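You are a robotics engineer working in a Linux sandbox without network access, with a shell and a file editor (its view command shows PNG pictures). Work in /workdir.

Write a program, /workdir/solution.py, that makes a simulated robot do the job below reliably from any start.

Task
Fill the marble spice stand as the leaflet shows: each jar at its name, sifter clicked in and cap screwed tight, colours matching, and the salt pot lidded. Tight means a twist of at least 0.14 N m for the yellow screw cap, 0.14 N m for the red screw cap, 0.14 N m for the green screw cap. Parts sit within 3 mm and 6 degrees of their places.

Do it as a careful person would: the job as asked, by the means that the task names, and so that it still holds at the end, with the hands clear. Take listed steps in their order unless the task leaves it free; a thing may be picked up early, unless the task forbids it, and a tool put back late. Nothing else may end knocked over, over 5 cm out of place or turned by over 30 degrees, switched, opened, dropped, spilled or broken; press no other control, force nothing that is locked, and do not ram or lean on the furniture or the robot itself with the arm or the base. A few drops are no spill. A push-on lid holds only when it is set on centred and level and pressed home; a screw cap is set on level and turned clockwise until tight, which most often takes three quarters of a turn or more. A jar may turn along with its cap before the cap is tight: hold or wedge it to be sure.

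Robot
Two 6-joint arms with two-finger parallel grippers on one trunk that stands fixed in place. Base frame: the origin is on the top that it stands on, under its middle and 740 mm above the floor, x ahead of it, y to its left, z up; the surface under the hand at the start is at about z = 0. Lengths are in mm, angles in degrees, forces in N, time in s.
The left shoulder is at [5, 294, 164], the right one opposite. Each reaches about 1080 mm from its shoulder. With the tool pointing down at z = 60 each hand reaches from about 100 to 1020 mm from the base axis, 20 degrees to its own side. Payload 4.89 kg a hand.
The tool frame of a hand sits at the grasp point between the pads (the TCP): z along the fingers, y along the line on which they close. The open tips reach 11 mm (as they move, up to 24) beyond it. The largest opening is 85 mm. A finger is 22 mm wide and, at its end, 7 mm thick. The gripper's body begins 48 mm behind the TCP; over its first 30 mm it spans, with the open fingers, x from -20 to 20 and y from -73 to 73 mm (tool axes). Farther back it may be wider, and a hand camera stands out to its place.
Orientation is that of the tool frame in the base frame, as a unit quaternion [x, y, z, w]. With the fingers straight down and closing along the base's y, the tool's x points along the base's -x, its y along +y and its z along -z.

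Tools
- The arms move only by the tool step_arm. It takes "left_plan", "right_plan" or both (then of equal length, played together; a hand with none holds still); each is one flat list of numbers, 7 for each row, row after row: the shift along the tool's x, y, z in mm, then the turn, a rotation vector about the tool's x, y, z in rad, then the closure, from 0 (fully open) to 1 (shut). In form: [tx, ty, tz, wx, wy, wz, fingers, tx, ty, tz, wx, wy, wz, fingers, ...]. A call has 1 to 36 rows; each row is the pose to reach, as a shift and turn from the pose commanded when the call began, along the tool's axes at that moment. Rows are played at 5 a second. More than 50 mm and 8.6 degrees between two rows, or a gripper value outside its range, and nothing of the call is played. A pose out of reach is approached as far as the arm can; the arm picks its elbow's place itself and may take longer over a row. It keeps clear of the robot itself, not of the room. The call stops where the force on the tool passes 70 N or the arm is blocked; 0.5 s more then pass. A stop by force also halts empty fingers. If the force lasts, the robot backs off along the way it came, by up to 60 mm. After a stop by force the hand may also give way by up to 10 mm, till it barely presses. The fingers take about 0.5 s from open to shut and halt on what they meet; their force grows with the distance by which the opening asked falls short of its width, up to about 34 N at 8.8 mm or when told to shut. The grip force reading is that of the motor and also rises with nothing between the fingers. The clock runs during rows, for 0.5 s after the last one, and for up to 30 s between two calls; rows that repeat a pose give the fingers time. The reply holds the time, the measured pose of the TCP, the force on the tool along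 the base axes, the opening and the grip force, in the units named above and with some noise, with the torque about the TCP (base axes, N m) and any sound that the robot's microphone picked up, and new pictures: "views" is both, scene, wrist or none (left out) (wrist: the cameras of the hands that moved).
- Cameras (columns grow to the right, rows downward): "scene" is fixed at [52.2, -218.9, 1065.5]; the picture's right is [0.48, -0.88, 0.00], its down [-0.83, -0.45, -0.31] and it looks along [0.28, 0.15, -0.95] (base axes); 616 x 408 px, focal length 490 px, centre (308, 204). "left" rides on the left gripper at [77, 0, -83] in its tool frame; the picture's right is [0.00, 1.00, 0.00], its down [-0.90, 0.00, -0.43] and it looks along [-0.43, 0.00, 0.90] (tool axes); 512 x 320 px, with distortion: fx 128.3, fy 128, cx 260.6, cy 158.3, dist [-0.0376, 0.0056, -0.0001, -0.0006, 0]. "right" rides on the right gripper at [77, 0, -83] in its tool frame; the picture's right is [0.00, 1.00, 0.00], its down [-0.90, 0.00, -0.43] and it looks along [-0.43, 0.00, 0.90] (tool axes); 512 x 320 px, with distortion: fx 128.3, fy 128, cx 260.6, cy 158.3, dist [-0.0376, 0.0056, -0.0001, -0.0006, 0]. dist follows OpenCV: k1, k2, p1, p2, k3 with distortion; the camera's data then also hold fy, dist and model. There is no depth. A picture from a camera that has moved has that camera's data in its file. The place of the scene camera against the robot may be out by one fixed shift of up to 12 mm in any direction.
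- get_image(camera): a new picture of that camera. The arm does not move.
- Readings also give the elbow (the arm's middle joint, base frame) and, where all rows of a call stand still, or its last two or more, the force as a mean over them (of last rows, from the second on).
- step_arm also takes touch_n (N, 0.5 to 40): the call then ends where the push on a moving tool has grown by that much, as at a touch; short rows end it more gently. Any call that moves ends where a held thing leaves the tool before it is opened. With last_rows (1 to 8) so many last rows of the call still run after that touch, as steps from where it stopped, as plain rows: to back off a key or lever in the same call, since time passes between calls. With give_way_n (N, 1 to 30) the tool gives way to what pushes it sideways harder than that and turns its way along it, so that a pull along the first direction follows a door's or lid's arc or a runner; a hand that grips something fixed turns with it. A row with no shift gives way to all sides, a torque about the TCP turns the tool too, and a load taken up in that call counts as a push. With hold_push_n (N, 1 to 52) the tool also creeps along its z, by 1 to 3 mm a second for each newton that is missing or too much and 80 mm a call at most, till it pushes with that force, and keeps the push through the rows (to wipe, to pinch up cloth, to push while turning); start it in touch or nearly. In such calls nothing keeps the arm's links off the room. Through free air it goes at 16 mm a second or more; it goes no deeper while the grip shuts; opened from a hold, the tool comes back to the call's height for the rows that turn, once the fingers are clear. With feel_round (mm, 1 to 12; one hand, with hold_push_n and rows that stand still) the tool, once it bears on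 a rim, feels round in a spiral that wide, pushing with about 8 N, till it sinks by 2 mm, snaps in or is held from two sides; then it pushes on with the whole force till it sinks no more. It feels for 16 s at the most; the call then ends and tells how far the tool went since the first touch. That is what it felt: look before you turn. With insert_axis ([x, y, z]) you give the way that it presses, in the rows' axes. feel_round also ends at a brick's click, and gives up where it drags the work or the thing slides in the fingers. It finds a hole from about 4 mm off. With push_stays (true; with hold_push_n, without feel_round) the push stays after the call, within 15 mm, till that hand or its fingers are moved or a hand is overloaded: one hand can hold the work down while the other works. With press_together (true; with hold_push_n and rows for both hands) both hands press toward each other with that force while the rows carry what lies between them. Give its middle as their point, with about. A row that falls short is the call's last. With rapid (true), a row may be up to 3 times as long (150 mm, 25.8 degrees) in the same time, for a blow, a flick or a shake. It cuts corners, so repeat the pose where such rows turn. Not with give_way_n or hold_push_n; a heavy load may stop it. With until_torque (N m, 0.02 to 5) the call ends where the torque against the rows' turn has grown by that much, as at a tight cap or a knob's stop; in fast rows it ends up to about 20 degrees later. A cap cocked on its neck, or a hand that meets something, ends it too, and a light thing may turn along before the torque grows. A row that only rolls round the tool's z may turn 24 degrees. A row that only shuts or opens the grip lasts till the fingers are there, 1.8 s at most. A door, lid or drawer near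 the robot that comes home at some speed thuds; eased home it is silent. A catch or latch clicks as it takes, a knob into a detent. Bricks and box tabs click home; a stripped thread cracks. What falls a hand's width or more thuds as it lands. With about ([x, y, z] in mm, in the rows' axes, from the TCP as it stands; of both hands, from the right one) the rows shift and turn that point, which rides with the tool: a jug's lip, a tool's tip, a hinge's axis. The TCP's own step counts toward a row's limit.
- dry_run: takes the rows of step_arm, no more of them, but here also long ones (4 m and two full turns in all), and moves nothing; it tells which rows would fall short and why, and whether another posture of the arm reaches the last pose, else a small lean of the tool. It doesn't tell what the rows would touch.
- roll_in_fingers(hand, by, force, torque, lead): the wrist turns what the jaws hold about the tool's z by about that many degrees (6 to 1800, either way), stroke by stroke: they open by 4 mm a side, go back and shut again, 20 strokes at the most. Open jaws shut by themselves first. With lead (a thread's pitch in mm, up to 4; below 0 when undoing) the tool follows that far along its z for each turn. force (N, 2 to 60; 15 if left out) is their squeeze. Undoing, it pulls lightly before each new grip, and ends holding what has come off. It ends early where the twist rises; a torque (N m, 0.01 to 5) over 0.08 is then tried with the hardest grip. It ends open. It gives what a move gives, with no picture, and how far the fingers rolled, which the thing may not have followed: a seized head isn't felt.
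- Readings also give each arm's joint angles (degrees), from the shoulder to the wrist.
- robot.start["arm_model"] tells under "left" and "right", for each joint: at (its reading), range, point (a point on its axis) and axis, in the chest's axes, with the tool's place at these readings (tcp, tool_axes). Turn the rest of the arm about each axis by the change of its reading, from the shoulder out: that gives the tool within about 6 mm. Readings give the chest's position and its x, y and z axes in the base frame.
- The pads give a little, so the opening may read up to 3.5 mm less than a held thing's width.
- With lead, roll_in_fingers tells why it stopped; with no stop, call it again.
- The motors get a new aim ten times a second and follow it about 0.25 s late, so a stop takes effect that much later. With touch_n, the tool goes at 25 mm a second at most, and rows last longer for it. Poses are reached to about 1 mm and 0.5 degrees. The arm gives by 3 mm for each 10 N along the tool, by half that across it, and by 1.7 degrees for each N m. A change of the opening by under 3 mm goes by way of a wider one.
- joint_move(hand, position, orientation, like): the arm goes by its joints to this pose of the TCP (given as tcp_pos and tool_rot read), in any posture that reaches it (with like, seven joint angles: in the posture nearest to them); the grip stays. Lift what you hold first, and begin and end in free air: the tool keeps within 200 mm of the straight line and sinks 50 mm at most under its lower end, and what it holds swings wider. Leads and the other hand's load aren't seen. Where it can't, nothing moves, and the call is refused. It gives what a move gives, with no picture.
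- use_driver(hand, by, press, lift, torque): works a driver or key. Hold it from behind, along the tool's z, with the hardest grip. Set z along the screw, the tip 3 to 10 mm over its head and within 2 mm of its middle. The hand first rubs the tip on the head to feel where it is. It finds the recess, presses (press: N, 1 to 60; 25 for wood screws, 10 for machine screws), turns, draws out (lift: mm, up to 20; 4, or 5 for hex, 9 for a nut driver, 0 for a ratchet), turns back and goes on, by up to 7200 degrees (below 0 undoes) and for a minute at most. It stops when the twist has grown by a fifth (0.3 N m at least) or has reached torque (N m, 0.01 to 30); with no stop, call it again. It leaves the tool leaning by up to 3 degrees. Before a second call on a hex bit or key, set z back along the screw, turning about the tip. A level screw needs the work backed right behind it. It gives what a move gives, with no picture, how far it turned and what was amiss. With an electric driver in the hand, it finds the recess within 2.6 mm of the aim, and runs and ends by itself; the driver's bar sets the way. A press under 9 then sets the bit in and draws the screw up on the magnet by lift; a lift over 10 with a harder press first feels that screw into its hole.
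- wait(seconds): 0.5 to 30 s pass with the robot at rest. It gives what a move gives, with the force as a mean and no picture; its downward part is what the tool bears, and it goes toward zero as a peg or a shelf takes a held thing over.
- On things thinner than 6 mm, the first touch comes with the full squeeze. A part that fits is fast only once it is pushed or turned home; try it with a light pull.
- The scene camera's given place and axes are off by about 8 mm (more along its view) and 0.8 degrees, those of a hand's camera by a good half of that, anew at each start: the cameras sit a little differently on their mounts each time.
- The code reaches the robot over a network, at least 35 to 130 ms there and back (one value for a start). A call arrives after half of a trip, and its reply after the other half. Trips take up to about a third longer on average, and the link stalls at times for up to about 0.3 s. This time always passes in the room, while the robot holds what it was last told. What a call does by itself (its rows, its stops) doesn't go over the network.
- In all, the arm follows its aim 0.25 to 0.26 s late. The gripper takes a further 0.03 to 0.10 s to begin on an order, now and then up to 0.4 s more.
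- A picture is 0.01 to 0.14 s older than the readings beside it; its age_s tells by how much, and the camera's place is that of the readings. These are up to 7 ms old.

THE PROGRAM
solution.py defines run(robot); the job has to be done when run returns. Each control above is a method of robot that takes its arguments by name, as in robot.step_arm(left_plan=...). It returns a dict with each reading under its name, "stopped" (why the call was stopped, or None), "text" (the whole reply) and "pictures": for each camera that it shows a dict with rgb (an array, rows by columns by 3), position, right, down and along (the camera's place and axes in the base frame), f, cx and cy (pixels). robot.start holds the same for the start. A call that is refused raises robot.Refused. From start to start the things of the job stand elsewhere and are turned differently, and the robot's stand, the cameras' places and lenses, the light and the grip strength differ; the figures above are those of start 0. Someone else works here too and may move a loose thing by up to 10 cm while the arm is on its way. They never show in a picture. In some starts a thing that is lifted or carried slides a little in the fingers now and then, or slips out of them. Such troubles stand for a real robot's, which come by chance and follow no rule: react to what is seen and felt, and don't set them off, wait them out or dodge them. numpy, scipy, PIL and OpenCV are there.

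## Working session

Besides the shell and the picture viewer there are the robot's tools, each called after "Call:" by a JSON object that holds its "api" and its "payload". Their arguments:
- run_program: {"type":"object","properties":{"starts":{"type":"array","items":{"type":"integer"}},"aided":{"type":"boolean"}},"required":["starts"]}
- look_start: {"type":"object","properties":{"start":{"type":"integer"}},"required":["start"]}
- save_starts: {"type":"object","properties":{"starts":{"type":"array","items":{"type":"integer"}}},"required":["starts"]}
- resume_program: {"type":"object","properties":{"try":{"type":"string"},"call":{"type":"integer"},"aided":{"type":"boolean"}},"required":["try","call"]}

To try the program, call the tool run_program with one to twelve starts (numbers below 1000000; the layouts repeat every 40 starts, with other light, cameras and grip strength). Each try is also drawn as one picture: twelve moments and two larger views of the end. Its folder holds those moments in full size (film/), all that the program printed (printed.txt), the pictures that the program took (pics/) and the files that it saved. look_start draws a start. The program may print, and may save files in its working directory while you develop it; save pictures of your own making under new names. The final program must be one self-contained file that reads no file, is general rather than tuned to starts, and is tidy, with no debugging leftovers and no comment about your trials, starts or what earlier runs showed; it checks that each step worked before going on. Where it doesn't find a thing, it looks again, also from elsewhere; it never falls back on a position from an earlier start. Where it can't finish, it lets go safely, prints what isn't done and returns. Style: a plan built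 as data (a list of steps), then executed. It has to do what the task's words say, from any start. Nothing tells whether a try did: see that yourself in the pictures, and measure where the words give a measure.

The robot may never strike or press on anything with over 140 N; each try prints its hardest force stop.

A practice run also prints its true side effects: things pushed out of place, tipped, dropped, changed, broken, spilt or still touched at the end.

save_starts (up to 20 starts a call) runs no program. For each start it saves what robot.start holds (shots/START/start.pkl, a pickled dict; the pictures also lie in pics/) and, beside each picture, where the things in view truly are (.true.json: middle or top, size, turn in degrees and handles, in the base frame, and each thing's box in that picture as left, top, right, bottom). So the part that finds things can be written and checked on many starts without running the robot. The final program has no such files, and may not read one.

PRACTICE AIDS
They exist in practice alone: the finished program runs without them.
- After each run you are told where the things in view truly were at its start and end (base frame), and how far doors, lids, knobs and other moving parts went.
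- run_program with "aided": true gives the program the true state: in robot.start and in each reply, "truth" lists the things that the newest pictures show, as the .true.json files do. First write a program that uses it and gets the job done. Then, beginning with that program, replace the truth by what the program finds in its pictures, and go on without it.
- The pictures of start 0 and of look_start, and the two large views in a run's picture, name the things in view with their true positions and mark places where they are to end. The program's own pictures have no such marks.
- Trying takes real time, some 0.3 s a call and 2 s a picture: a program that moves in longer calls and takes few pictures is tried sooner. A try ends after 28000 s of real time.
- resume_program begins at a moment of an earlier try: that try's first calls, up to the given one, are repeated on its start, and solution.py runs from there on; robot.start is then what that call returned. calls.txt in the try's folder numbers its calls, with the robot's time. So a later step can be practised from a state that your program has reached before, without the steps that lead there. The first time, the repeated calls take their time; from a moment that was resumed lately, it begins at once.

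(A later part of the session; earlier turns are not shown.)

```bash
cd /workdir && cat src/20_arm.py src/30_hand.py
```

```text
# -------------------------------------------------------------------------------- the arm model

MIRROR = {'left': np.array([1.0, -1.0, 1.0]), 'right': np.ones(3)}
SHOULDER = np.array([60.0, -420.0, 164.0])
UPPER_ARM, FOREARM, WRIST_OFFSET, WRIST_LINK, TOOL_LENGTH = 425.0, 392.0, 134.0, 100.0, 242.0
JOINT_LOW = np.array([-166, -92, 8, -60, 20, -168])
JOINT_HIGH = np.array([166, 108, 162.5, 265, 160, 168])
OPEN = 85.0
BASES = {side: np.array([(*(SHOULDER * mirror)[:2], z, 65 if z < 60 else 51)
                         for z in (0, 24, 48, 78, 108, 138, 168, 198)])
         for side, mirror in MIRROR.items()}
# The robot keeps these balls, which stand for the open hand, a margin away from its own body.
GUARDED = np.array([(x, side * y, 10.6, 0) for x in (-11, 11) for y in (42.5, 49.5)
                    for side in (1, -1)]
                   + [(0, 57, -47, 21), (0, -57, -47, 21), (0, 0, -95, 47), (0, 0, -135, 42),
                      (82, 0, -105, 18)])
SELF_MARGIN, ARM_MARGIN = 40.0, 36.0


def joints_for(side, pose):
    """Joint angles that put the tool at pose with the elbow up, or None if there are none."""
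    mirror = MIRROR[side]
    x, z = pose[:3, 0] * mirror, pose[:3, 2] * mirror
    wrist = pose[:3, 3] * mirror - TOOL_LENGTH * z - SHOULDER
    radius = np.hypot(wrist[0], wrist[1])
    if radius <= WRIST_OFFSET:
        return None
    pan = np.arctan2(wrist[1], wrist[0]) - np.arcsin(WRIST_OFFSET / radius)
    ahead, aside = np.array([[np.cos(pan), np.sin(pan), 0], [-np.sin(pan), np.cos(pan), 0]])
    link = unit(np.cross(z, aside))
    end = wrist - WRIST_LINK * link
    out, up = end @ ahead, end[2]
    cosine = (out ** 2 + up ** 2 - UPPER_ARM ** 2 - FOREARM ** 2) / (2 * UPPER_ARM * FOREARM)
    if abs(cosine) > 1:
        return None
    elbow = np.arccos(cosine)
    lift = np.arctan2(out, up) - np.arctan2(FOREARM * np.sin(elbow), UPPER_ARM + FOREARM * cosine)
    joints = np.degrees([pan, lift, elbow, lift + elbow + np.arctan2(link[2], link @ ahead),
                         np.arccos(z @ aside), np.arctan2(np.cross(x, link) @ z, -link @ x)])
    return joints if np.all((joints > JOINT_LOW) & (joints < JOINT_HIGH)) else None


def tip_reach(width):
    """How far the finger tips reach beyond the tool's centre at this opening."""
    return 57.15 * np.sqrt(1 - (width / 114.3 - 0.1) ** 2) - 32.8


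def finger_balls(width):
    tip = tip_reach(width)
    return np.array([(x, side * (width / 2 + radius), tip - back, radius)
                     for side in (1, -1) for x in (-7.5, 0, 7.5)
                     for back, radius in ((3.5, 3.5), (12, 4), (22, 5), (33, 6))])


def knuckle_balls(width):
    """The inner links, which come nearer together than the fingers do."""
    return np.array([(x, side * (width / 2 + out), tip_reach(width) - back, 6)
                     for side in (1, -1) for x in (-14, 0, 14) for back, out in ((58, 6), (70, 2))])


def palm_balls(width):
    balls = [(0, 0, -68, 20), (0, 0, -100, 44), (0, 0, -135, 42), (-42, 0, -105, 15),
             (58, 0, -108, 10), (82, 0, -96, 20)]
    for side in (1, -1):
        balls += [(0, side * (width / 2 + 13), tip_reach(width) - 48, 14),
                  (0, side * 24, -68, 20), (0, side * (45 + width / 10), -60, 20)]
    return np.array(balls, float)


def place_balls(pose, balls):
    return np.c_[apply(pose, balls[:, :3]), balls[:, 3]]


def ball_gap(a, b):
    distance = np.linalg.norm(a[:, None, :3] - b[None, :, :3], axis=2)
    return (distance - a[:, None, 3] - b[None, :, 3]).min()


class Posture:
    """An arm at given joint angles, as balls in the base frame."""

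    def __init__(self, side, joints, width):
        pan, lift, elbow, bend, swing, roll = np.radians(joints)
        self.joints, mirror = joints, MIRROR[side]
        self.other_base = BASES[side] * [1, -1, 1, 1]
        ahead, aside = np.array([[np.cos(pan), np.sin(pan), 0], [-np.sin(pan), np.cos(pan), 0]])
        knee = SHOULDER + UPPER_ARM * (np.sin(lift) * ahead + np.cos(lift) * Z)
        end = knee + FOREARM * (np.sin(lift + elbow) * ahead + np.cos(lift + elbow) * Z)
        link = np.cos(bend - lift - elbow) * ahead + np.sin(bend - lift - elbow) * Z
        wrist = end + WRIST_LINK * link + WRIST_OFFSET * aside
        z = np.cos(swing) * aside + np.sin(swing) * np.cross(aside, link)
        x = -np.cos(roll) * link + np.sin(roll) * np.cross(link, z)

        def chain(a, b, radius, count):
            share = np.linspace(0, 1, count)[:, None]
            return np.c_[(a + share * (b - a)) * mirror, np.full(count, radius)]

        self.tool = make_pose((wrist + TOOL_LENGTH * z) * mirror,
                              np.c_[x * mirror, np.cross(z * mirror, x * mirror), z * mirror])
        self.upper_arm = chain(SHOULDER + 138 * aside, knee + 138 * aside, 52, 18)
        self.post = np.vstack([BASES[side], self.upper_arm])
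        self.hull = chain(SHOULDER + 118 * aside, knee + 138 * aside, 75, 8)
        self.housing = chain(SHOULDER + 60 * aside, SHOULDER + 150 * aside, 60, 4)
        self.forearm = np.vstack([chain(knee + 27 * aside, knee + 147 * aside, 56, 4),
                                  chain(knee + 7 * aside, end + 7 * aside, 39, 12)])
        self.wrist = np.vstack([chain(end - 13 * aside, end + 127 * aside, 40, 5),
                                chain(wrist - 110 * link, wrist + 10 * link, 40, 5),
                                chain(wrist - 20 * z, wrist + 70 * z, 40, 4)])
        self.palm = place_balls(self.tool, palm_balls(width))
        self.fingers = place_balls(self.tool, finger_balls(width))
        self.front = np.vstack([self.wrist, place_balls(self.tool, GUARDED)])
        self.links = np.vstack([self.upper_arm, self.housing, self.forearm, self.front])

    def self_gap(self):
        """Room left before the hand comes nearer to the robot's body than it is allowed to."""
        return min(ball_gap(self.front, self.post) - SELF_MARGIN,
                   ball_gap(self.front, self.housing) - 10,
                   ball_gap(self.links, self.other_base) - SELF_MARGIN - 2)

    def gap_to(self, other):
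        return ball_gap(self.links, other.links) - ARM_MARGIN

    def room_gap(self, obstacles):
        arm = np.vstack([self.hull, self.forearm, self.wrist, self.palm])
        return min(obstacles.gaps(arm).min() - 8, obstacles.gaps(self.fingers).min(),
                   (arm[:, 2] - arm[:, 3]).min() - BOARD_TOP - 6)


# ------------------------------------------------------------------------------ moving the hands

ROW_SHIFT, ROW_TURN, CALL_ROWS, CALL_TURN = 42.0, 7.5, 34, 160.0
CRUISE = 122.0          # fingers and loads travel at this height, above all loose things
TRAVEL_GAP = 12.0


def rows_needed(a, b, shift=ROW_SHIFT):
    step = difference(a, b)
    return max(np.linalg.norm(step[:3]) / shift, np.linalg.norm(step[3:]) / ROW_TURN)


def straight(a, b, shift=ROW_SHIFT):
    """Poses on the straight way from a to b, one for each row."""
    count, step = int(rows_needed(a, b, shift)) + 1, difference(a, b)
    return [a @ small_pose(step * i / count) for i in range(1, count + 1)]


def backed(pose, distance):
    return pose @ make_pose(-Z * distance)


def thinned(poses):
    """Those poses after the first that are needed as rows."""
    kept = poses[:1]
    for pose, following in zip(poses[1:], poses[2:]):
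        if rows_needed(kept[-1], following) > 1:
            kept.append(pose)
    return kept[1:] + poses[-1:]


class Rig:
    """The robot, its latest readings and the room as it knows it."""

    def __init__(self, robot):
        self.robot, self.reading = robot, dict(robot.start)
        self.room = Room()
        self.left, self.right = Hand(self, 'left'), Hand(self, 'right')
        self.left.other, self.right.other = self.right, self.left
        self.hands = [self.left, self.right]

    def call(self, control, **arguments):
        try:
            reply = getattr(self.robot, control)(**arguments)
        except self.robot.Refused as refusal:
            raise Trouble(f'{control} was refused: {refusal}') from refusal
        self.reading.update(reply)
        for hand in self.hands:
            hand.width = min(hand.read('grip_width'), OPEN)
        return reply

    def go_home(self):
        """Take both hands home, each making way for the other where that is needed."""
        for hand in self.hands * 2:
            home = next(hand.perches()).tool
            if rows_needed(hand.pose, home) > 1:
                hand.reach(home)


class Hand:
    """One arm with its gripper and camera; load is the part held and hold its pose in the tool."""

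    def __init__(self, rig, side):
        self.rig, self.room, self.side, self.other = rig, rig.room, side, None
        self.width = self.opening = OPEN
        self.load, self.hold, self.grip = None, None, None
        self.mount = np.zeros(6)

    def read(self, name):
        return self.rig.reading[f'{self.side}_{name}']

    @property
    def pose(self):
        axes = Rotation.from_quat(self.read('tool_rot')).as_matrix()
        return make_pose(self.read('tcp_pos'), axes)

    @property
    def posture(self):
        return Posture(self.side, np.delete(self.read('joint angles'), 2), self.width)

    def bearing_of(self, point):
        return heading(point - SHOULDER * MIRROR[self.side])

    def distance_to(self, points):
        return np.linalg.norm((points - SHOULDER * MIRROR[self.side])[..., :2], axis=-1)

    def supposing(self, width, load=None, hold=None):
        """A copy of the hand with another opening and load, to plan with."""
        hand = copy.copy(self)
        hand.width, hand.load, hand.hold = width, load, hold
        return hand

    def posture_at(self, pose):
        joints = joints_for(self.side, pose)
        return None if joints is None else Posture(self.side, joints, self.width)

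    def postures_to(self, start, goal):
        """Postures along a straight way, or None if a part of it is out of reach."""
        postures = [self.posture_at(pose) for pose in straight(start, goal, 20)]
        return None if None in postures else postures

    def underside(self, pose):
        """Height of the lowest point of fingers and load with the tool at pose."""
        low = (place_balls(pose, finger_balls(self.width)) @ [0, 0, 1, -1]).min()
        return min(low, self.load.lowest(pose @ self.hold)) if self.load else low

    def clear(self, postures, obstacles, gap, spare=0.0):
        """Whether arm and load keep gap to the obstacles, and spare to the robot, throughout."""
        for posture in postures:
            if posture is None or posture.self_gap() < spare or posture.room_gap(obstacles) < gap:
                return False
            if self.load:
                balls = place_balls(posture.tool @ self.hold, self.load.balls())
                if min(obstacles.gaps(balls).min(), ball_gap(balls, posture.post)) < gap:
                    return False
        return True

    def can_pass(self, poses, obstacles, gap=2.0):
        """Whether the straight ways from each of the poses to the next are clear."""
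        ways = (self.postures_to(a, b) for a, b in zip(poses, poses[1:]))
        return (self.clear([self.posture_at(poses[-1]), self.posture_at(poses[0])], obstacles, gap)
                and all(way and self.clear(way, obstacles, gap) for way in ways))

    def raised(self, pose, height=CRUISE):
        return shifted(pose, Z * max(height - self.underside(pose), 0))

    def swing(self, stops, step):
        """Postures from each of the stops to the next, with all joints turning evenly."""
        for a, b in zip(stops, stops[1:]):
            count = int(np.abs(b.joints - a.joints) @ [1, 1, 1, 0.5, 0.5, 0.3] / step) + 1
            for joints in np.linspace(a.joints, b.joints, count + 1)[1:]:
                yield Posture(self.side, joints, self.width)

    def perches(self):
        """Postures high over the counter, to rest in or to pass through; the first is home."""
        mirror = MIRROR[self.side]
        for height, radius, bearing in itertools.product(
                (300, 440, 600), (380, 520), (0, 25, -25, 50, -50, 75, -75, 100, -100)):
            place = (SHOULDER * [1, 1, 0] + radius * turn(Z, bearing) @ X + height * Z) * mirror
            posture = self.posture_at(make_pose(place, pointing_down(bearing * mirror[1])))
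            if posture and abs(place[1]) < 780:
                yield posture

    def routes(self, goal, avoid=None):
        """Clear ways that lead up, across and down to goal, each as a list of postures."""
        obstacles, here = self.room.obstacles([self.load]), self.posture
        nearest = min(here.gap_to(avoid) - 1, 0) if avoid else None

        def free(postures, gap, spare):
            return postures is not None and all(
                self.clear([p], obstacles, gap, spare) and not (avoid and p.gap_to(avoid) < nearest)
                for p in postures)

        if not self.clear([self.posture_at(goal)], obstacles, 2):
            return
        legs = []
        for height in (CRUISE, 180, 280):
            top = self.raised(goal, height)
            up = self.postures_to(self.pose, self.raised(self.pose, height))
            down, over = self.postures_to(top, goal), self.posture_at(top)
            if over and free(down, 2, 0):
                legs.append(([here] + (up if free(up, -2, -3) else []), [over] + down))
        for perch, (up, down) in itertools.product([None, *self.perches()], legs):
            stops = [up[-1], perch, down[0]] if perch else [up[-1], down[0]]
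            gap = min(TRAVEL_GAP, *(p.room_gap(obstacles) - 2 for p in (up[-1], down[0])))
            spare = min(TRAVEL_GAP, *(p.self_gap() - 1 for p in (up[-1], down[0])))
            if all(free(self.swing(stops, step), gap, spare) for step in (20, 3)):
                yield [*up, *self.swing(stops, 1.5), *down[1:]]

    def refuges(self, postures, margin=0.0):
        """Postures that leave room for the other arm in all of these; None stands for staying."""
        def gap(mine):
            return min(p.gap_to(mine) for p in postures)

        here, obstacles = self.posture, self.room.obstacles([self.load])
        if gap(here) > margin:
            return [None]
        gaps = {perch: gap(perch) for perch in self.perches() if self.clear([perch], obstacles, 12)}
        return sorted((perch for perch in gaps if gaps[perch] > margin), key=lambda perch:
                      np.abs(perch.joints - here.joints)[:3].sum() - 4 * min(gaps[perch], 80))

    def has_room(self, poses):
        """Whether the other arm could keep well away from this one at all of these poses."""
        return bool(self.other.refuges([self.posture_at(pose) for pose in poses], 15))

    def follow(self, way):
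        self.play(thinned([posture.tool for posture in way]))

    def retire(self, perch):
        """Go to the perch if that can be done with the other arm where it is."""
        way = next(self.routes(perch.tool, self.other.posture), None)
        if way:
            self.follow(way)
        return way is not None

    def give_way(self, postures):
        """Leave room for the other arm in all of these postures; tells whether that worked."""
        return any(perch is None or self.retire(perch) for perch in self.refuges(postures)[:6])

    def claim(self, poses):
        """Have the other arm leave room for this one at all of these poses."""
        postures = [posture for posture in map(self.posture_at, poses) if posture]
        if postures and not self.other.give_way(postures):
            raise Trouble(f'the {self.other.side} arm cannot get out of the way')

    def play(self, poses, **options):
        """Run the tool through poses.  Gives the last reply; only a touch may end it early."""
        while True:
            here = self.pose
            rows = [difference(here, pose) for pose in poses[:CALL_ROWS]]
            rows = list(itertools.takewhile(lambda r: np.linalg.norm(r[3:]) < CALL_TURN, rows))
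            plan = [float(number) for row in rows + rows[-1:]
                    for number in (*row[:3], *np.radians(row[3:]), 1 - self.opening / OPEN)]
            reply = self.rig.call('step_arm', **{f'{self.side}_plan': plan}, **options)
            if self.load and self.width < self.grip.width - 6:
                part, self.load = self.load, None
                part.pose, part.flat = self.room.landing(part, self.pose @ self.hold), False
                raise Trouble(f'the {part.name} has left the fingers')
            if options and (reply['stopped'] or len(rows) == len(poses)):
                return reply
            if reply['stopped'] or rows_needed(self.pose, poses[len(rows) - 1]) > 0.4:
                raise Trouble(f'the {self.side} arm was held up: {reply["stopped"]}')
            poses = poses[len(rows):]
            if not poses:
                return reply

    def reach(self, goal, onward=()):
        """Go to goal if there is a clear way, with room made for the poses that follow it."""
        ahead = [posture for posture in map(self.posture_at, onward) if posture]
        for way in itertools.islice(self.routes(goal), 5):
            if self.other.give_way(way[::-3] + ahead):
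                self.follow(way)
                return True
        return False

    def travel(self, goal, onward=()):
        """Go to goal, by way of both arms' homes if they block each other."""
        if not self.reach(goal, onward):
            self.rig.go_home()
            if not self.reach(goal, onward):
                raise Trouble(f'there is no clear way for the {self.side} hand')

    def slide(self, goal, shift=ROW_SHIFT, **options):
        """Go straight to goal."""
        self.claim(straight(self.pose, goal, 20))
        return self.play(straight(self.pose, goal, shift), **options)

    def settle(self, goal):
        """Go straight to goal and correct what is left of the way."""
        for _ in range(4):
            self.slide(goal)
            step = difference(self.pose, goal)
            if np.linalg.norm(step[:2]) < 0.7 and np.linalg.norm(step[3:]) < 0.5:
                return

    def feel(self, goal, force=5.0, shift=ROW_SHIFT):
        """Go slowly toward goal; tells whether something was touched on the way."""
        return bool(self.slide(goal, shift, touch_n=force)['stopped'])

    def lower(self, goal):
        if self.feel(goal):
            raise Trouble(f'the {self.side} hand has touched something on its way down')

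    def withdraw(self, back=0.0):
        """Go back along the fingers and then up to cruising height."""
        poses = [self.pose, backed(self.pose, back)]
        poses.append(self.raised(poses[-1]))
        poses = straight(*poses[:2], 15) + straight(*poses[1:])
        self.claim(poses)
        self.play(poses)

    def set_fingers(self, opening):
        self.opening = float(np.clip(opening, 0, OPEN))
        self.play([self.pose] * 2)
```

```bash
cd /workdir && cat src/40_view.py src/50_search.py
```

```text
# ---------------------------------------------------------------------------------------- views

CAMERA = np.array([77.0, 0.0, -83.0])
CAMERA_AXES = np.array([[0, -0.903, -0.43], [1, 0, 0], [0, -0.43, 0.903]])

# For each paint: the hues at which it sets in, is full, begins to fade and is gone, and the
# saturations at which it sets in and is full.
PAINTS = {'yellow': ((38, 42, 64, 74), (0.12, 0.3)), 'ochre': ((22, 28, 42, 50), (0.45, 0.62)),
          'red': ((-24, -12, 14, 20), (0.12, 0.35)), 'green': ((75, 95, 150, 170), (0.08, 0.25)),
          'blue': ((195, 208, 232, 250), (0.1, 0.3)), 'brown': ((6, 15, 31, 36), (0.06, 0.2)),
          'olive': ((43, 53, 95, 115), (0.08, 0.2))}


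def ramp(values, low, high):
    return np.clip((values - low) / (high - low), 0, 1)


def grid(xs, ys, z):
    return np.stack(np.meshgrid(xs, ys, [z], indexing='ij'), axis=-1)[:, :, 0].astype(float)


def pick_up(image, pixels):
    """The values of an image at an array of pixels with two leading axes."""
    return cv2.remap(image, pixels.astype(np.float32), None, cv2.INTER_LINEAR)


def hand_solids(width):
    """Fingers, knuckles and palm in the tool's frame, as far as they block the hand's camera."""
    tip, solids = tip_reach(width), [box((-38, -45, -150), (38, 45, -62))]
    for side in (1, -1):
        mirror = np.diag([1.0, side, 1.0, 1.0])
        solids += [box((-11.5, width / 2, tip - 40), (11.5, width / 2 + 8, tip + 0.5), mirror),
                   box((-15, width / 2 + 2, tip - 58), (15, width / 2 + 24, tip - 34), mirror),
                   box((-20, width / 2, -90), (20, 54 + width / 4, tip - 52), mirror),
                   box((-20, 8 + width / 5, -90), (20, 50, tip - 66), mirror)]
    return solids


class Outlook:
    """Where things show to a hand's camera when the tool is at a given pose."""

    def __init__(self, hand, tool, posture):
        picture = hand.rig.robot.start['pictures'][hand.side]
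        self.rows, self.columns = picture['rgb'].shape[:2]
        self.lens = picture['f'], picture['fy'], picture['cx'], picture['cy'], picture['dist']
        self.tool, self.mount = tool, hand.mount
        self.nominal = tool @ make_pose(CAMERA, CAMERA_AXES)
        self.arms = np.vstack([posture.post, posture.housing, posture.forearm,
                               BASES[hand.other.side]])
        self.fingers = [Solid(tool @ s.pose, s.half, False) for s in hand_solids(hand.width)]
        load = hand.load.solids(tool @ hand.hold) if hand.load else []
        self.in_front = Solids(self.fingers + load)

    def camera(self, mount=None):
        return self.nominal @ small_pose(self.mount if mount is None else mount)

    @property
    def eye(self):
        return self.camera()[:3, 3]

    def pixels(self, points, mount=None):
        """Columns and rows at which points show; far outside the picture if they do not."""
        local = apply(inverse(self.camera(mount)), points)
        depth = np.maximum(local[..., 2], np.hypot(local[..., 0], local[..., 1]) / 3.2 + 1e-6)
        x, y = local[..., 0] / depth, local[..., 1] / depth
        fx, fy, cx, cy, (k1, k2, p1, p2, _) = self.lens
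        r2 = x * x + y * y
        scale = 1 + k1 * r2 + k2 * r2 * r2
        return np.stack([fx * (x * scale + 2 * p1 * x * y + p2 * (r2 + 2 * x * x)) + cx,
                         fy * (y * scale + 2 * p2 * x * y + p1 * (r2 + 2 * y * y)) + cy], axis=-1)

    def sees(self, points, obstacles=None):
        """Whether points lie in the picture with nothing that is known in front of them."""
        pixels, eye = self.pixels(points), self.eye
        seen = np.all((pixels > 3) & (pixels < [self.columns - 4, self.rows - 4]), axis=1)
        seen[seen] = ~self.in_front.hide(eye, points[seen])
        rays, balls = points[seen] - eye, self.arms[:, :3] - eye
        along = unit(rays) @ balls.T
        missed = (balls ** 2).sum(axis=1) - along ** 2 > self.arms[:, 3] ** 2
        reach = np.linalg.norm(rays, axis=1, keepdims=True)
        seen[seen] = (missed | (along < 0) | (along > reach)).all(axis=1)
        if obstacles is not None:
            seen[seen] = ~obstacles.hide(eye, points[seen])
        return seen


class View(Outlook):
    """A new picture from a hand's camera."""

    def __init__(self, hand):
        picture = hand.rig.call('get_image', camera=hand.side)['pictures'][hand.side]
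        super().__init__(hand, hand.pose, hand.posture)
        axes = Rotation.from_matrix(np.c_[picture['right'], picture['down'], picture['along']])
        self.nominal[:3, :3] = axes.as_matrix()
        self.arms = np.vstack([self.arms, hand.other.posture.links, hand.other.posture.palm])
        self.side, self.rgb, self.layers = hand.side, np.asarray(picture['rgb'], np.float32), {}

    def of_load(self):
        """The same view, with the load as a thing to look at rather than as a hindrance."""
        view = copy.copy(self)
        view.in_front = Solids(self.fingers)
        vars(view).pop('unblocked', None)
        return view

    @cached_property
    def unblocked(self):
        """An image that is 1 where the robot does not block the view."""
        rows, columns = self.rows, self.columns
        fx, fy, cx, cy, distortion = self.lens
        pixels = grid(np.arange(3.5, columns, 8), np.arange(3.5, rows, 8), 0)
        rays = cv2.undistortPoints(pixels[..., :2].reshape(-1, 1, 2),
                                   np.array([[fx, 0, cx], [0, fy, cy], [0, 0, 1]]), distortion)
        rays = unit(np.c_[rays[:, 0], np.ones(len(rays))])
        seen = self.sees(apply(self.camera(), rays * 900)).reshape(pixels.shape[:2]).T
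        return ramp(cv2.resize(seen.astype(np.float32), (columns, rows)), 0.5, 1)

    @cached_property
    def hsv(self):
        """Hue, saturation and value, scaled so that the counter is a grey of value 1."""
        counter = grid(range(60, 441, 20), range(-480, 481, 20), 0).reshape(-1, 3)
        counter = counter[self.sees(counter)]
        colours = pick_up(self.rgb, self.pixels(counter)[None])[0] if len(counter) else []
        greys = [c + 1 for c in colours if np.ptp(c) < 0.28 * c.max()] or [np.full(3, 80.0)]
        cast = np.median([c / c.mean() for c in greys], axis=0)
        grey = cast * np.median(np.mean(greys, axis=1))
        balanced = np.minimum(self.rgb / grey, 255 / grey.max())    # overexposed channels end alike
        hue, saturation, value = cv2.split(cv2.cvtColor(balanced.astype(np.float32),
                                                        cv2.COLOR_RGB2HSV))
        hue += 12 * (saturation - 0.5)      # in the shade, yellow turns deeper and more orange
        return (hue + 60) % 360 - 60, saturation, value

    def layer(self, paint):
        """An image of how much each pixel looks like this paint, from 0 to 1.

        White is lighter than the counter as a whole, pale is lighter than what lies around it.
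        """
        if paint not in self.layers:
            hue, saturation, value = self.hsv
            if paint == 'white':
                layer = ramp(value * (1 - saturation), 1.0, 1.7) * ramp(saturation, 0.35, 0.2)
            elif paint == 'light':
                layer = np.log(np.clip(value, 0.6, 1.8)) * (1 - self.layer('white'))
            elif paint == 'pale':
                pale = cv2.GaussianBlur(value * (1 - saturation), (0, 0), 0.6)
                ground = cv2.blur(cv2.morphologyEx(pale, cv2.MORPH_OPEN, np.ones((23, 23))), (9, 9))
                layer = ramp(pale / (ground + 0.25), 1.05, 1.6) * ramp(saturation, 0.4, 0.22)
            else:
                hues, saturations = PAINTS[paint]
                layer = (ramp(hue, *hues[:2]) * ramp(hue, hues[3], hues[2])
                         * ramp(saturation, *saturations))
                strength = layer * saturation * value
                fringe = 0.2 * cv2.dilate(strength, np.ones((5, 5)))
                layer = layer * ramp(strength - fringe, 0.05, 0.18)
            self.layers[paint] = layer.astype(np.float32)
        return self.layers[paint]


# ----------------------------------------------------------------------- rough poses from colours

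# A patch is a set of surface points with their normals and the gain for each paint seen on them.
# A sketch is a list of patches, and the corners of a body with the gains for paints just around it.
Patch = namedtuple('Patch', 'points normals gains')
Sketch = namedtuple('Sketch', 'patches corners around')
# A clue is a spot or ring of paint at one of some heights; anchor is its place on the part's axis
# and tilts holds pairs of a tilt that goes with it and the step by which to try headings.
Clue = namedtuple('Clue', 'paint heights radius anchor tilts')


def patch(faces, **gains):
    """A patch from pairs of points and their normals."""
    faces = [np.broadcast_arrays(np.reshape(points, (-1, 3)), normals) for points, normals in faces]
    return Patch(*map(np.vstack, zip(*faces)), gains)


def jar_sketch(part):
    def faces(heights):
        return [(grid([22], (-11, 0, 11), z) @ turn(Z, angle).T, turn(Z, angle) @ X)
                for z in heights for angle in (0, 90, 180, 270)]

    white, coloured = {'pale': 0.3, part.paint: -0.2}, {part.paint: 0.3, 'pale': -0.15}
    neck = [(ring(8) * 18 + Z * 80, ring(8)), (ring(10) * 17 + Z * 88, Z)]
    ends = [(ring(4) * 14, -Z), (ring(4, 0.5) * 26 + Z * 62, Z)]
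    return Sketch([patch(neck, **white), patch(faces((40, 51)), **white),
                   patch(faces((59,)), **{part.colour: 0.3, 'pale': -0.15}),
                   patch(faces((12, 29, 67)) + ends, **coloured)],
                  part.corners()[::2], {part.paint: -0.3, 'pale': -0.15})


def part_sketch(part):
    if part.kind is JAR:
        return jar_sketch(part)
    piece = part.widest
    rim = ring(12) * (piece.radius - 2.5)
    ends = rim if part.kind is POT else np.vstack([rim, ring(6) * piece.radius * 0.65])
    faces = [(ends + Z * piece.top, Z), (ends + Z * piece.bottom, -Z)]
    faces += [(ring(10) * p.radius + Z * z, ring(10))
              for p in part.kind.pieces for z in np.arange(p.bottom + 5, p.top - 3, 11)]
    return Sketch([patch(faces, **{part.paint: 1})], part.corners(), {part.paint: -1})


def stand_sketch():
    frame = [(grid(np.linspace(-145, 145, 9), [32], STAND_TOP), Z),
             (grid(np.linspace(-148, 148, 5), (-30, -10, 12), STAND_TOP), Z)]
    strips = [patch([(grid((x - 14, x, x + 14), [STRIP_Y], STAND_TOP), Z)], **{colour: 0.1})
              for colour, x in POCKETS.items()]
    pockets = patch([(grid(list(POCKETS.values()), (-8, 8), STAND_TOP), Z)], white=-0.2)
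    corners = np.array(list(itertools.product((-160, 160), (-45, 45), (0, STAND_TOP))), float)
    return Sketch([patch(frame, white=0.8), pockets] + strips, corners, {'white': -0.5})


def leaflet_sketch():
    lean, half = turn(Y, LEAFLET_LEAN), LEAFLET_WIDTH / 2
    across = np.linspace(-1, 1, 11) * (half - 12)

    def face(ys, heights):
        return [(grid([0], ys, z) @ lean.T, lean @ -X) for z in heights]

    return Sketch([patch(face(across, [9]), white=0.5),
                   patch(face((half - 8, 8 - half), (20, 50, 80)), white=0.5),
                   patch([(grid([-12], across, 0), Z)], white=-0.5),
                   patch(face((half + 14, -half - 14), (10, 30, 50)), white=-0.5)], None, {})


def slab_sketch(half, height, paint):
    outline = ring(40) / np.abs(ring(40)).max(axis=1, keepdims=True)
    return Sketch([patch([(outline * (half - side * inset) + Z * height, Z) for inset in (4, 12)],
                         **{paint: side}) for side in (1, -1)], None, {})


def likeness(views, sketch, poses):
    """How well each of the poses makes the sketch agree with the views; 1 is a full match."""
    axes, origins = poses[:, :3, :3].transpose(0, 2, 1), poses[:, None, :3, 3]
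    sums = np.zeros((2, len(sketch.patches) + 1, len(poses)))

    def add(index, view, pixels, weights, gains):
        weights = weights * pick_up(view.unblocked, pixels)
        values = sum(gain * pick_up(view.layer(paint), pixels) for paint, gain in gains.items())
        sums[:, index] += (weights * values).mean(axis=1), weights.mean(axis=1)

    for view in views:
        nearness = (300 / np.linalg.norm(view.eye - origins, axis=2)) ** 2
        for index, (points, normals, gains) in enumerate(sketch.patches):
            points = points @ axes + origins
            facing = (unit(view.eye - points) * (normals @ axes)).sum(axis=2)
            add(index, view, view.pixels(points), ramp(facing, 0.1, 0.6) * nearness, gains)
        if sketch.around:
            corners, out = view.pixels(sketch.corners @ axes + origins), ring(14)[:, :2]
            outline = np.take_along_axis(corners, (corners @ out.T).argmax(axis=1)[..., None], 1)
            outline = outline + 2.0 * out
            between = [outline + share * (np.roll(outline, 1, axis=1) - outline)
                       for share in (0, 1 / 3, 2 / 3)]
            add(-1, view, np.hstack(between), nearness, sketch.around)
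    return (sums[0] / (sums[1] + 0.02)).sum(axis=0)


def evolve(views, sketch, poses, spread, pivot=np.zeros(3), rounds=7):
    """Breed the best of the poses by ever smaller random changes; gives the pose and its score."""
    random = np.random.default_rng(0)
    poses = np.array(poses)
    scores = likeness(views, sketch, poses)
    for size in np.geomspace(1, 0.2, rounds):
        best = np.argsort(-scores)[:10]
        changes = random.normal(size=(120, 6)) * spread * size
        steps = np.tile(np.eye(4), (len(changes), 1, 1))
        steps[:, :3, :3] = Rotation.from_rotvec(np.radians(changes[:, 3:])).as_matrix()
        steps[:, :3, 3] = changes[:, :3] + pivot - steps[:, :3, :3] @ pivot
        young = np.repeat(poses[best], len(changes) // len(best), axis=0) @ steps
        poses = np.concatenate([poses[best], young])
        scores = np.r_[scores[best], likeness(views, sketch, young)]
    return poses[scores.argmax()], scores.max()


def mosaic(views, points, image_of):
    """The mean over the views of an image's values at a grid of points."""
    total, weight = np.zeros(points.shape[:2]), 0.05
    for view in views:
        pixels = view.pixels(points)
        nearness = (300 / np.linalg.norm(points - view.eye, axis=2)) ** 2
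        share = pick_up(view.unblocked, pixels) * nearness
        total, weight = total + share * pick_up(image_of(view), pixels), weight + share
    return total / weight


def clues(part):
    """What gives the part away when it stands or leans, and when it lies."""
    standing, lying = ((0, 360), (20, 45)), ((90, 15), (68, 30))
    if part.kind is JAR:
        return [Clue('pale', (88, 96), 17, 88, standing), Clue(part.paint, (35,), 0, 20, lying)]
    if part.kind is POT:
        return [Clue('blue', (55, 63), 20, 55, standing), Clue('blue', (30,), 0, 27, lying)]
    height = part.kind.grips[0].height
    may_lie = part.tried and part.kind is not SIFTER
    return [Clue(part.paint, (height + 6,), 0, height, standing + (lying if may_lie else ()))]


def spots(views, clue, obstacles, near, count=6):
    """Places outside the obstacles where a spot or ring of the clue's paint stands out."""
    step = 4
    radii = np.hypot(*np.mgrid[-10:11, -10:11]) * step
    inner = np.exp(-((radii - clue.radius) / (4 if clue.radius else 14)) ** 2)
    outer = np.exp(-((radii - clue.radius) / (12 if clue.radius else 34)) ** 2)
    found = []
    for z in clue.heights:
        points = grid(range(-60, 680, step), range(-660, 700, step), z)
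        contrast = cv2.filter2D(mosaic(views, points, lambda view: view.layer(clue.paint)), -1,
                                inner / inner.sum() - outer / outer.sum())
        peaks = (contrast == cv2.dilate(contrast, np.ones((9, 9)))) & (contrast > 0.05)
        found += zip(contrast[peaks], points[peaks])
    chosen = []
    for _, point in sorted(found, key=lambda spot: -spot[0]):
        if (len(chosen) < count and obstacles.gaps(np.r_[point, 6][None])[0] > 0
                and (near is None or np.linalg.norm((point - near)[:2]) < 150)
                and all(np.linalg.norm((point - other)[:2]) > 25 for other in chosen)):
            chosen.append(point)
    return chosen


def resting_poses(part, clue, spot):
    """Poses in which the part might rest so that its clue shows at spot."""
    poses = []
    for tilt, step in clue.tilts:
        for yaw in range(0, 90, 15) if part.kind is JAR and tilt == 0 else range(0, 360, step):
            axes = turn(Z, yaw) @ turn(Y, tilt)
            pose = make_pose(spot - axes[:, 2] * clue.anchor, axes)
            pose = shifted(pose, Z * (BOARD_TOP / 2 - part.lowest(pose)))
            poses += [shifted(pose, shift) for shift in [0 * X, *ring(5) * (4 if clue.radius else 8)]]
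    return poses


def best_views(views, point, obstacles, count):
    """The nearest of the views that show the surroundings of point."""
    around = point + np.vstack([ring(6) * 25, [Z * 25]])
    views = [view for view in views if view.sees(around, obstacles).mean() > 0.7]
    return sorted(views, key=lambda view: np.linalg.norm(view.eye - point))[:count]


def search_stand(views):
    random = np.random.default_rng(0)
    sketch = stand_sketch()
    poses = np.array([make_pose((x, y, 0), turn(Z, yaw)) for x, y, yaw in
                      random.uniform((130, -280, 0), (480, 300, 180), (3000, 3))])
    found = []
    for pose in poses[np.argsort(-likeness(views, sketch, poses))[:4]]:
        for yaw in (0, 180):
            starts = [pose @ make_pose(X * x, turn(Z, yaw)) for x in range(-90, 91, 15)]
            found.append(evolve(views, sketch, starts, (14, 10, 0, 0, 0, 6)))
    return max(found, key=lambda match: match[1])


def search_level(views, sketch, xs, ys, yaws=(0,)):
    """The best pose for a thing that stands about square to the robot."""
    poses = [make_pose(point, turn(Z, yaw))
             for point in grid(xs, ys, 0).reshape(-1, 3) for yaw in yaws]
    return evolve(views, sketch, poses, (8, 8, 0, 0, 0, 4), rounds=9)


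def search_left_wall(views):
    """Where the pale wall begins at the counter's left end."""
    ys = np.arange(540, 900, 5)
    white = np.median(mosaic(views, grid(range(150, 550, 20), ys, 0), lambda v: v.hsv[2]), axis=0)
    return ys[gaussian_filter1d(np.log(white + 0.1), 2, order=1).argmax()]
```

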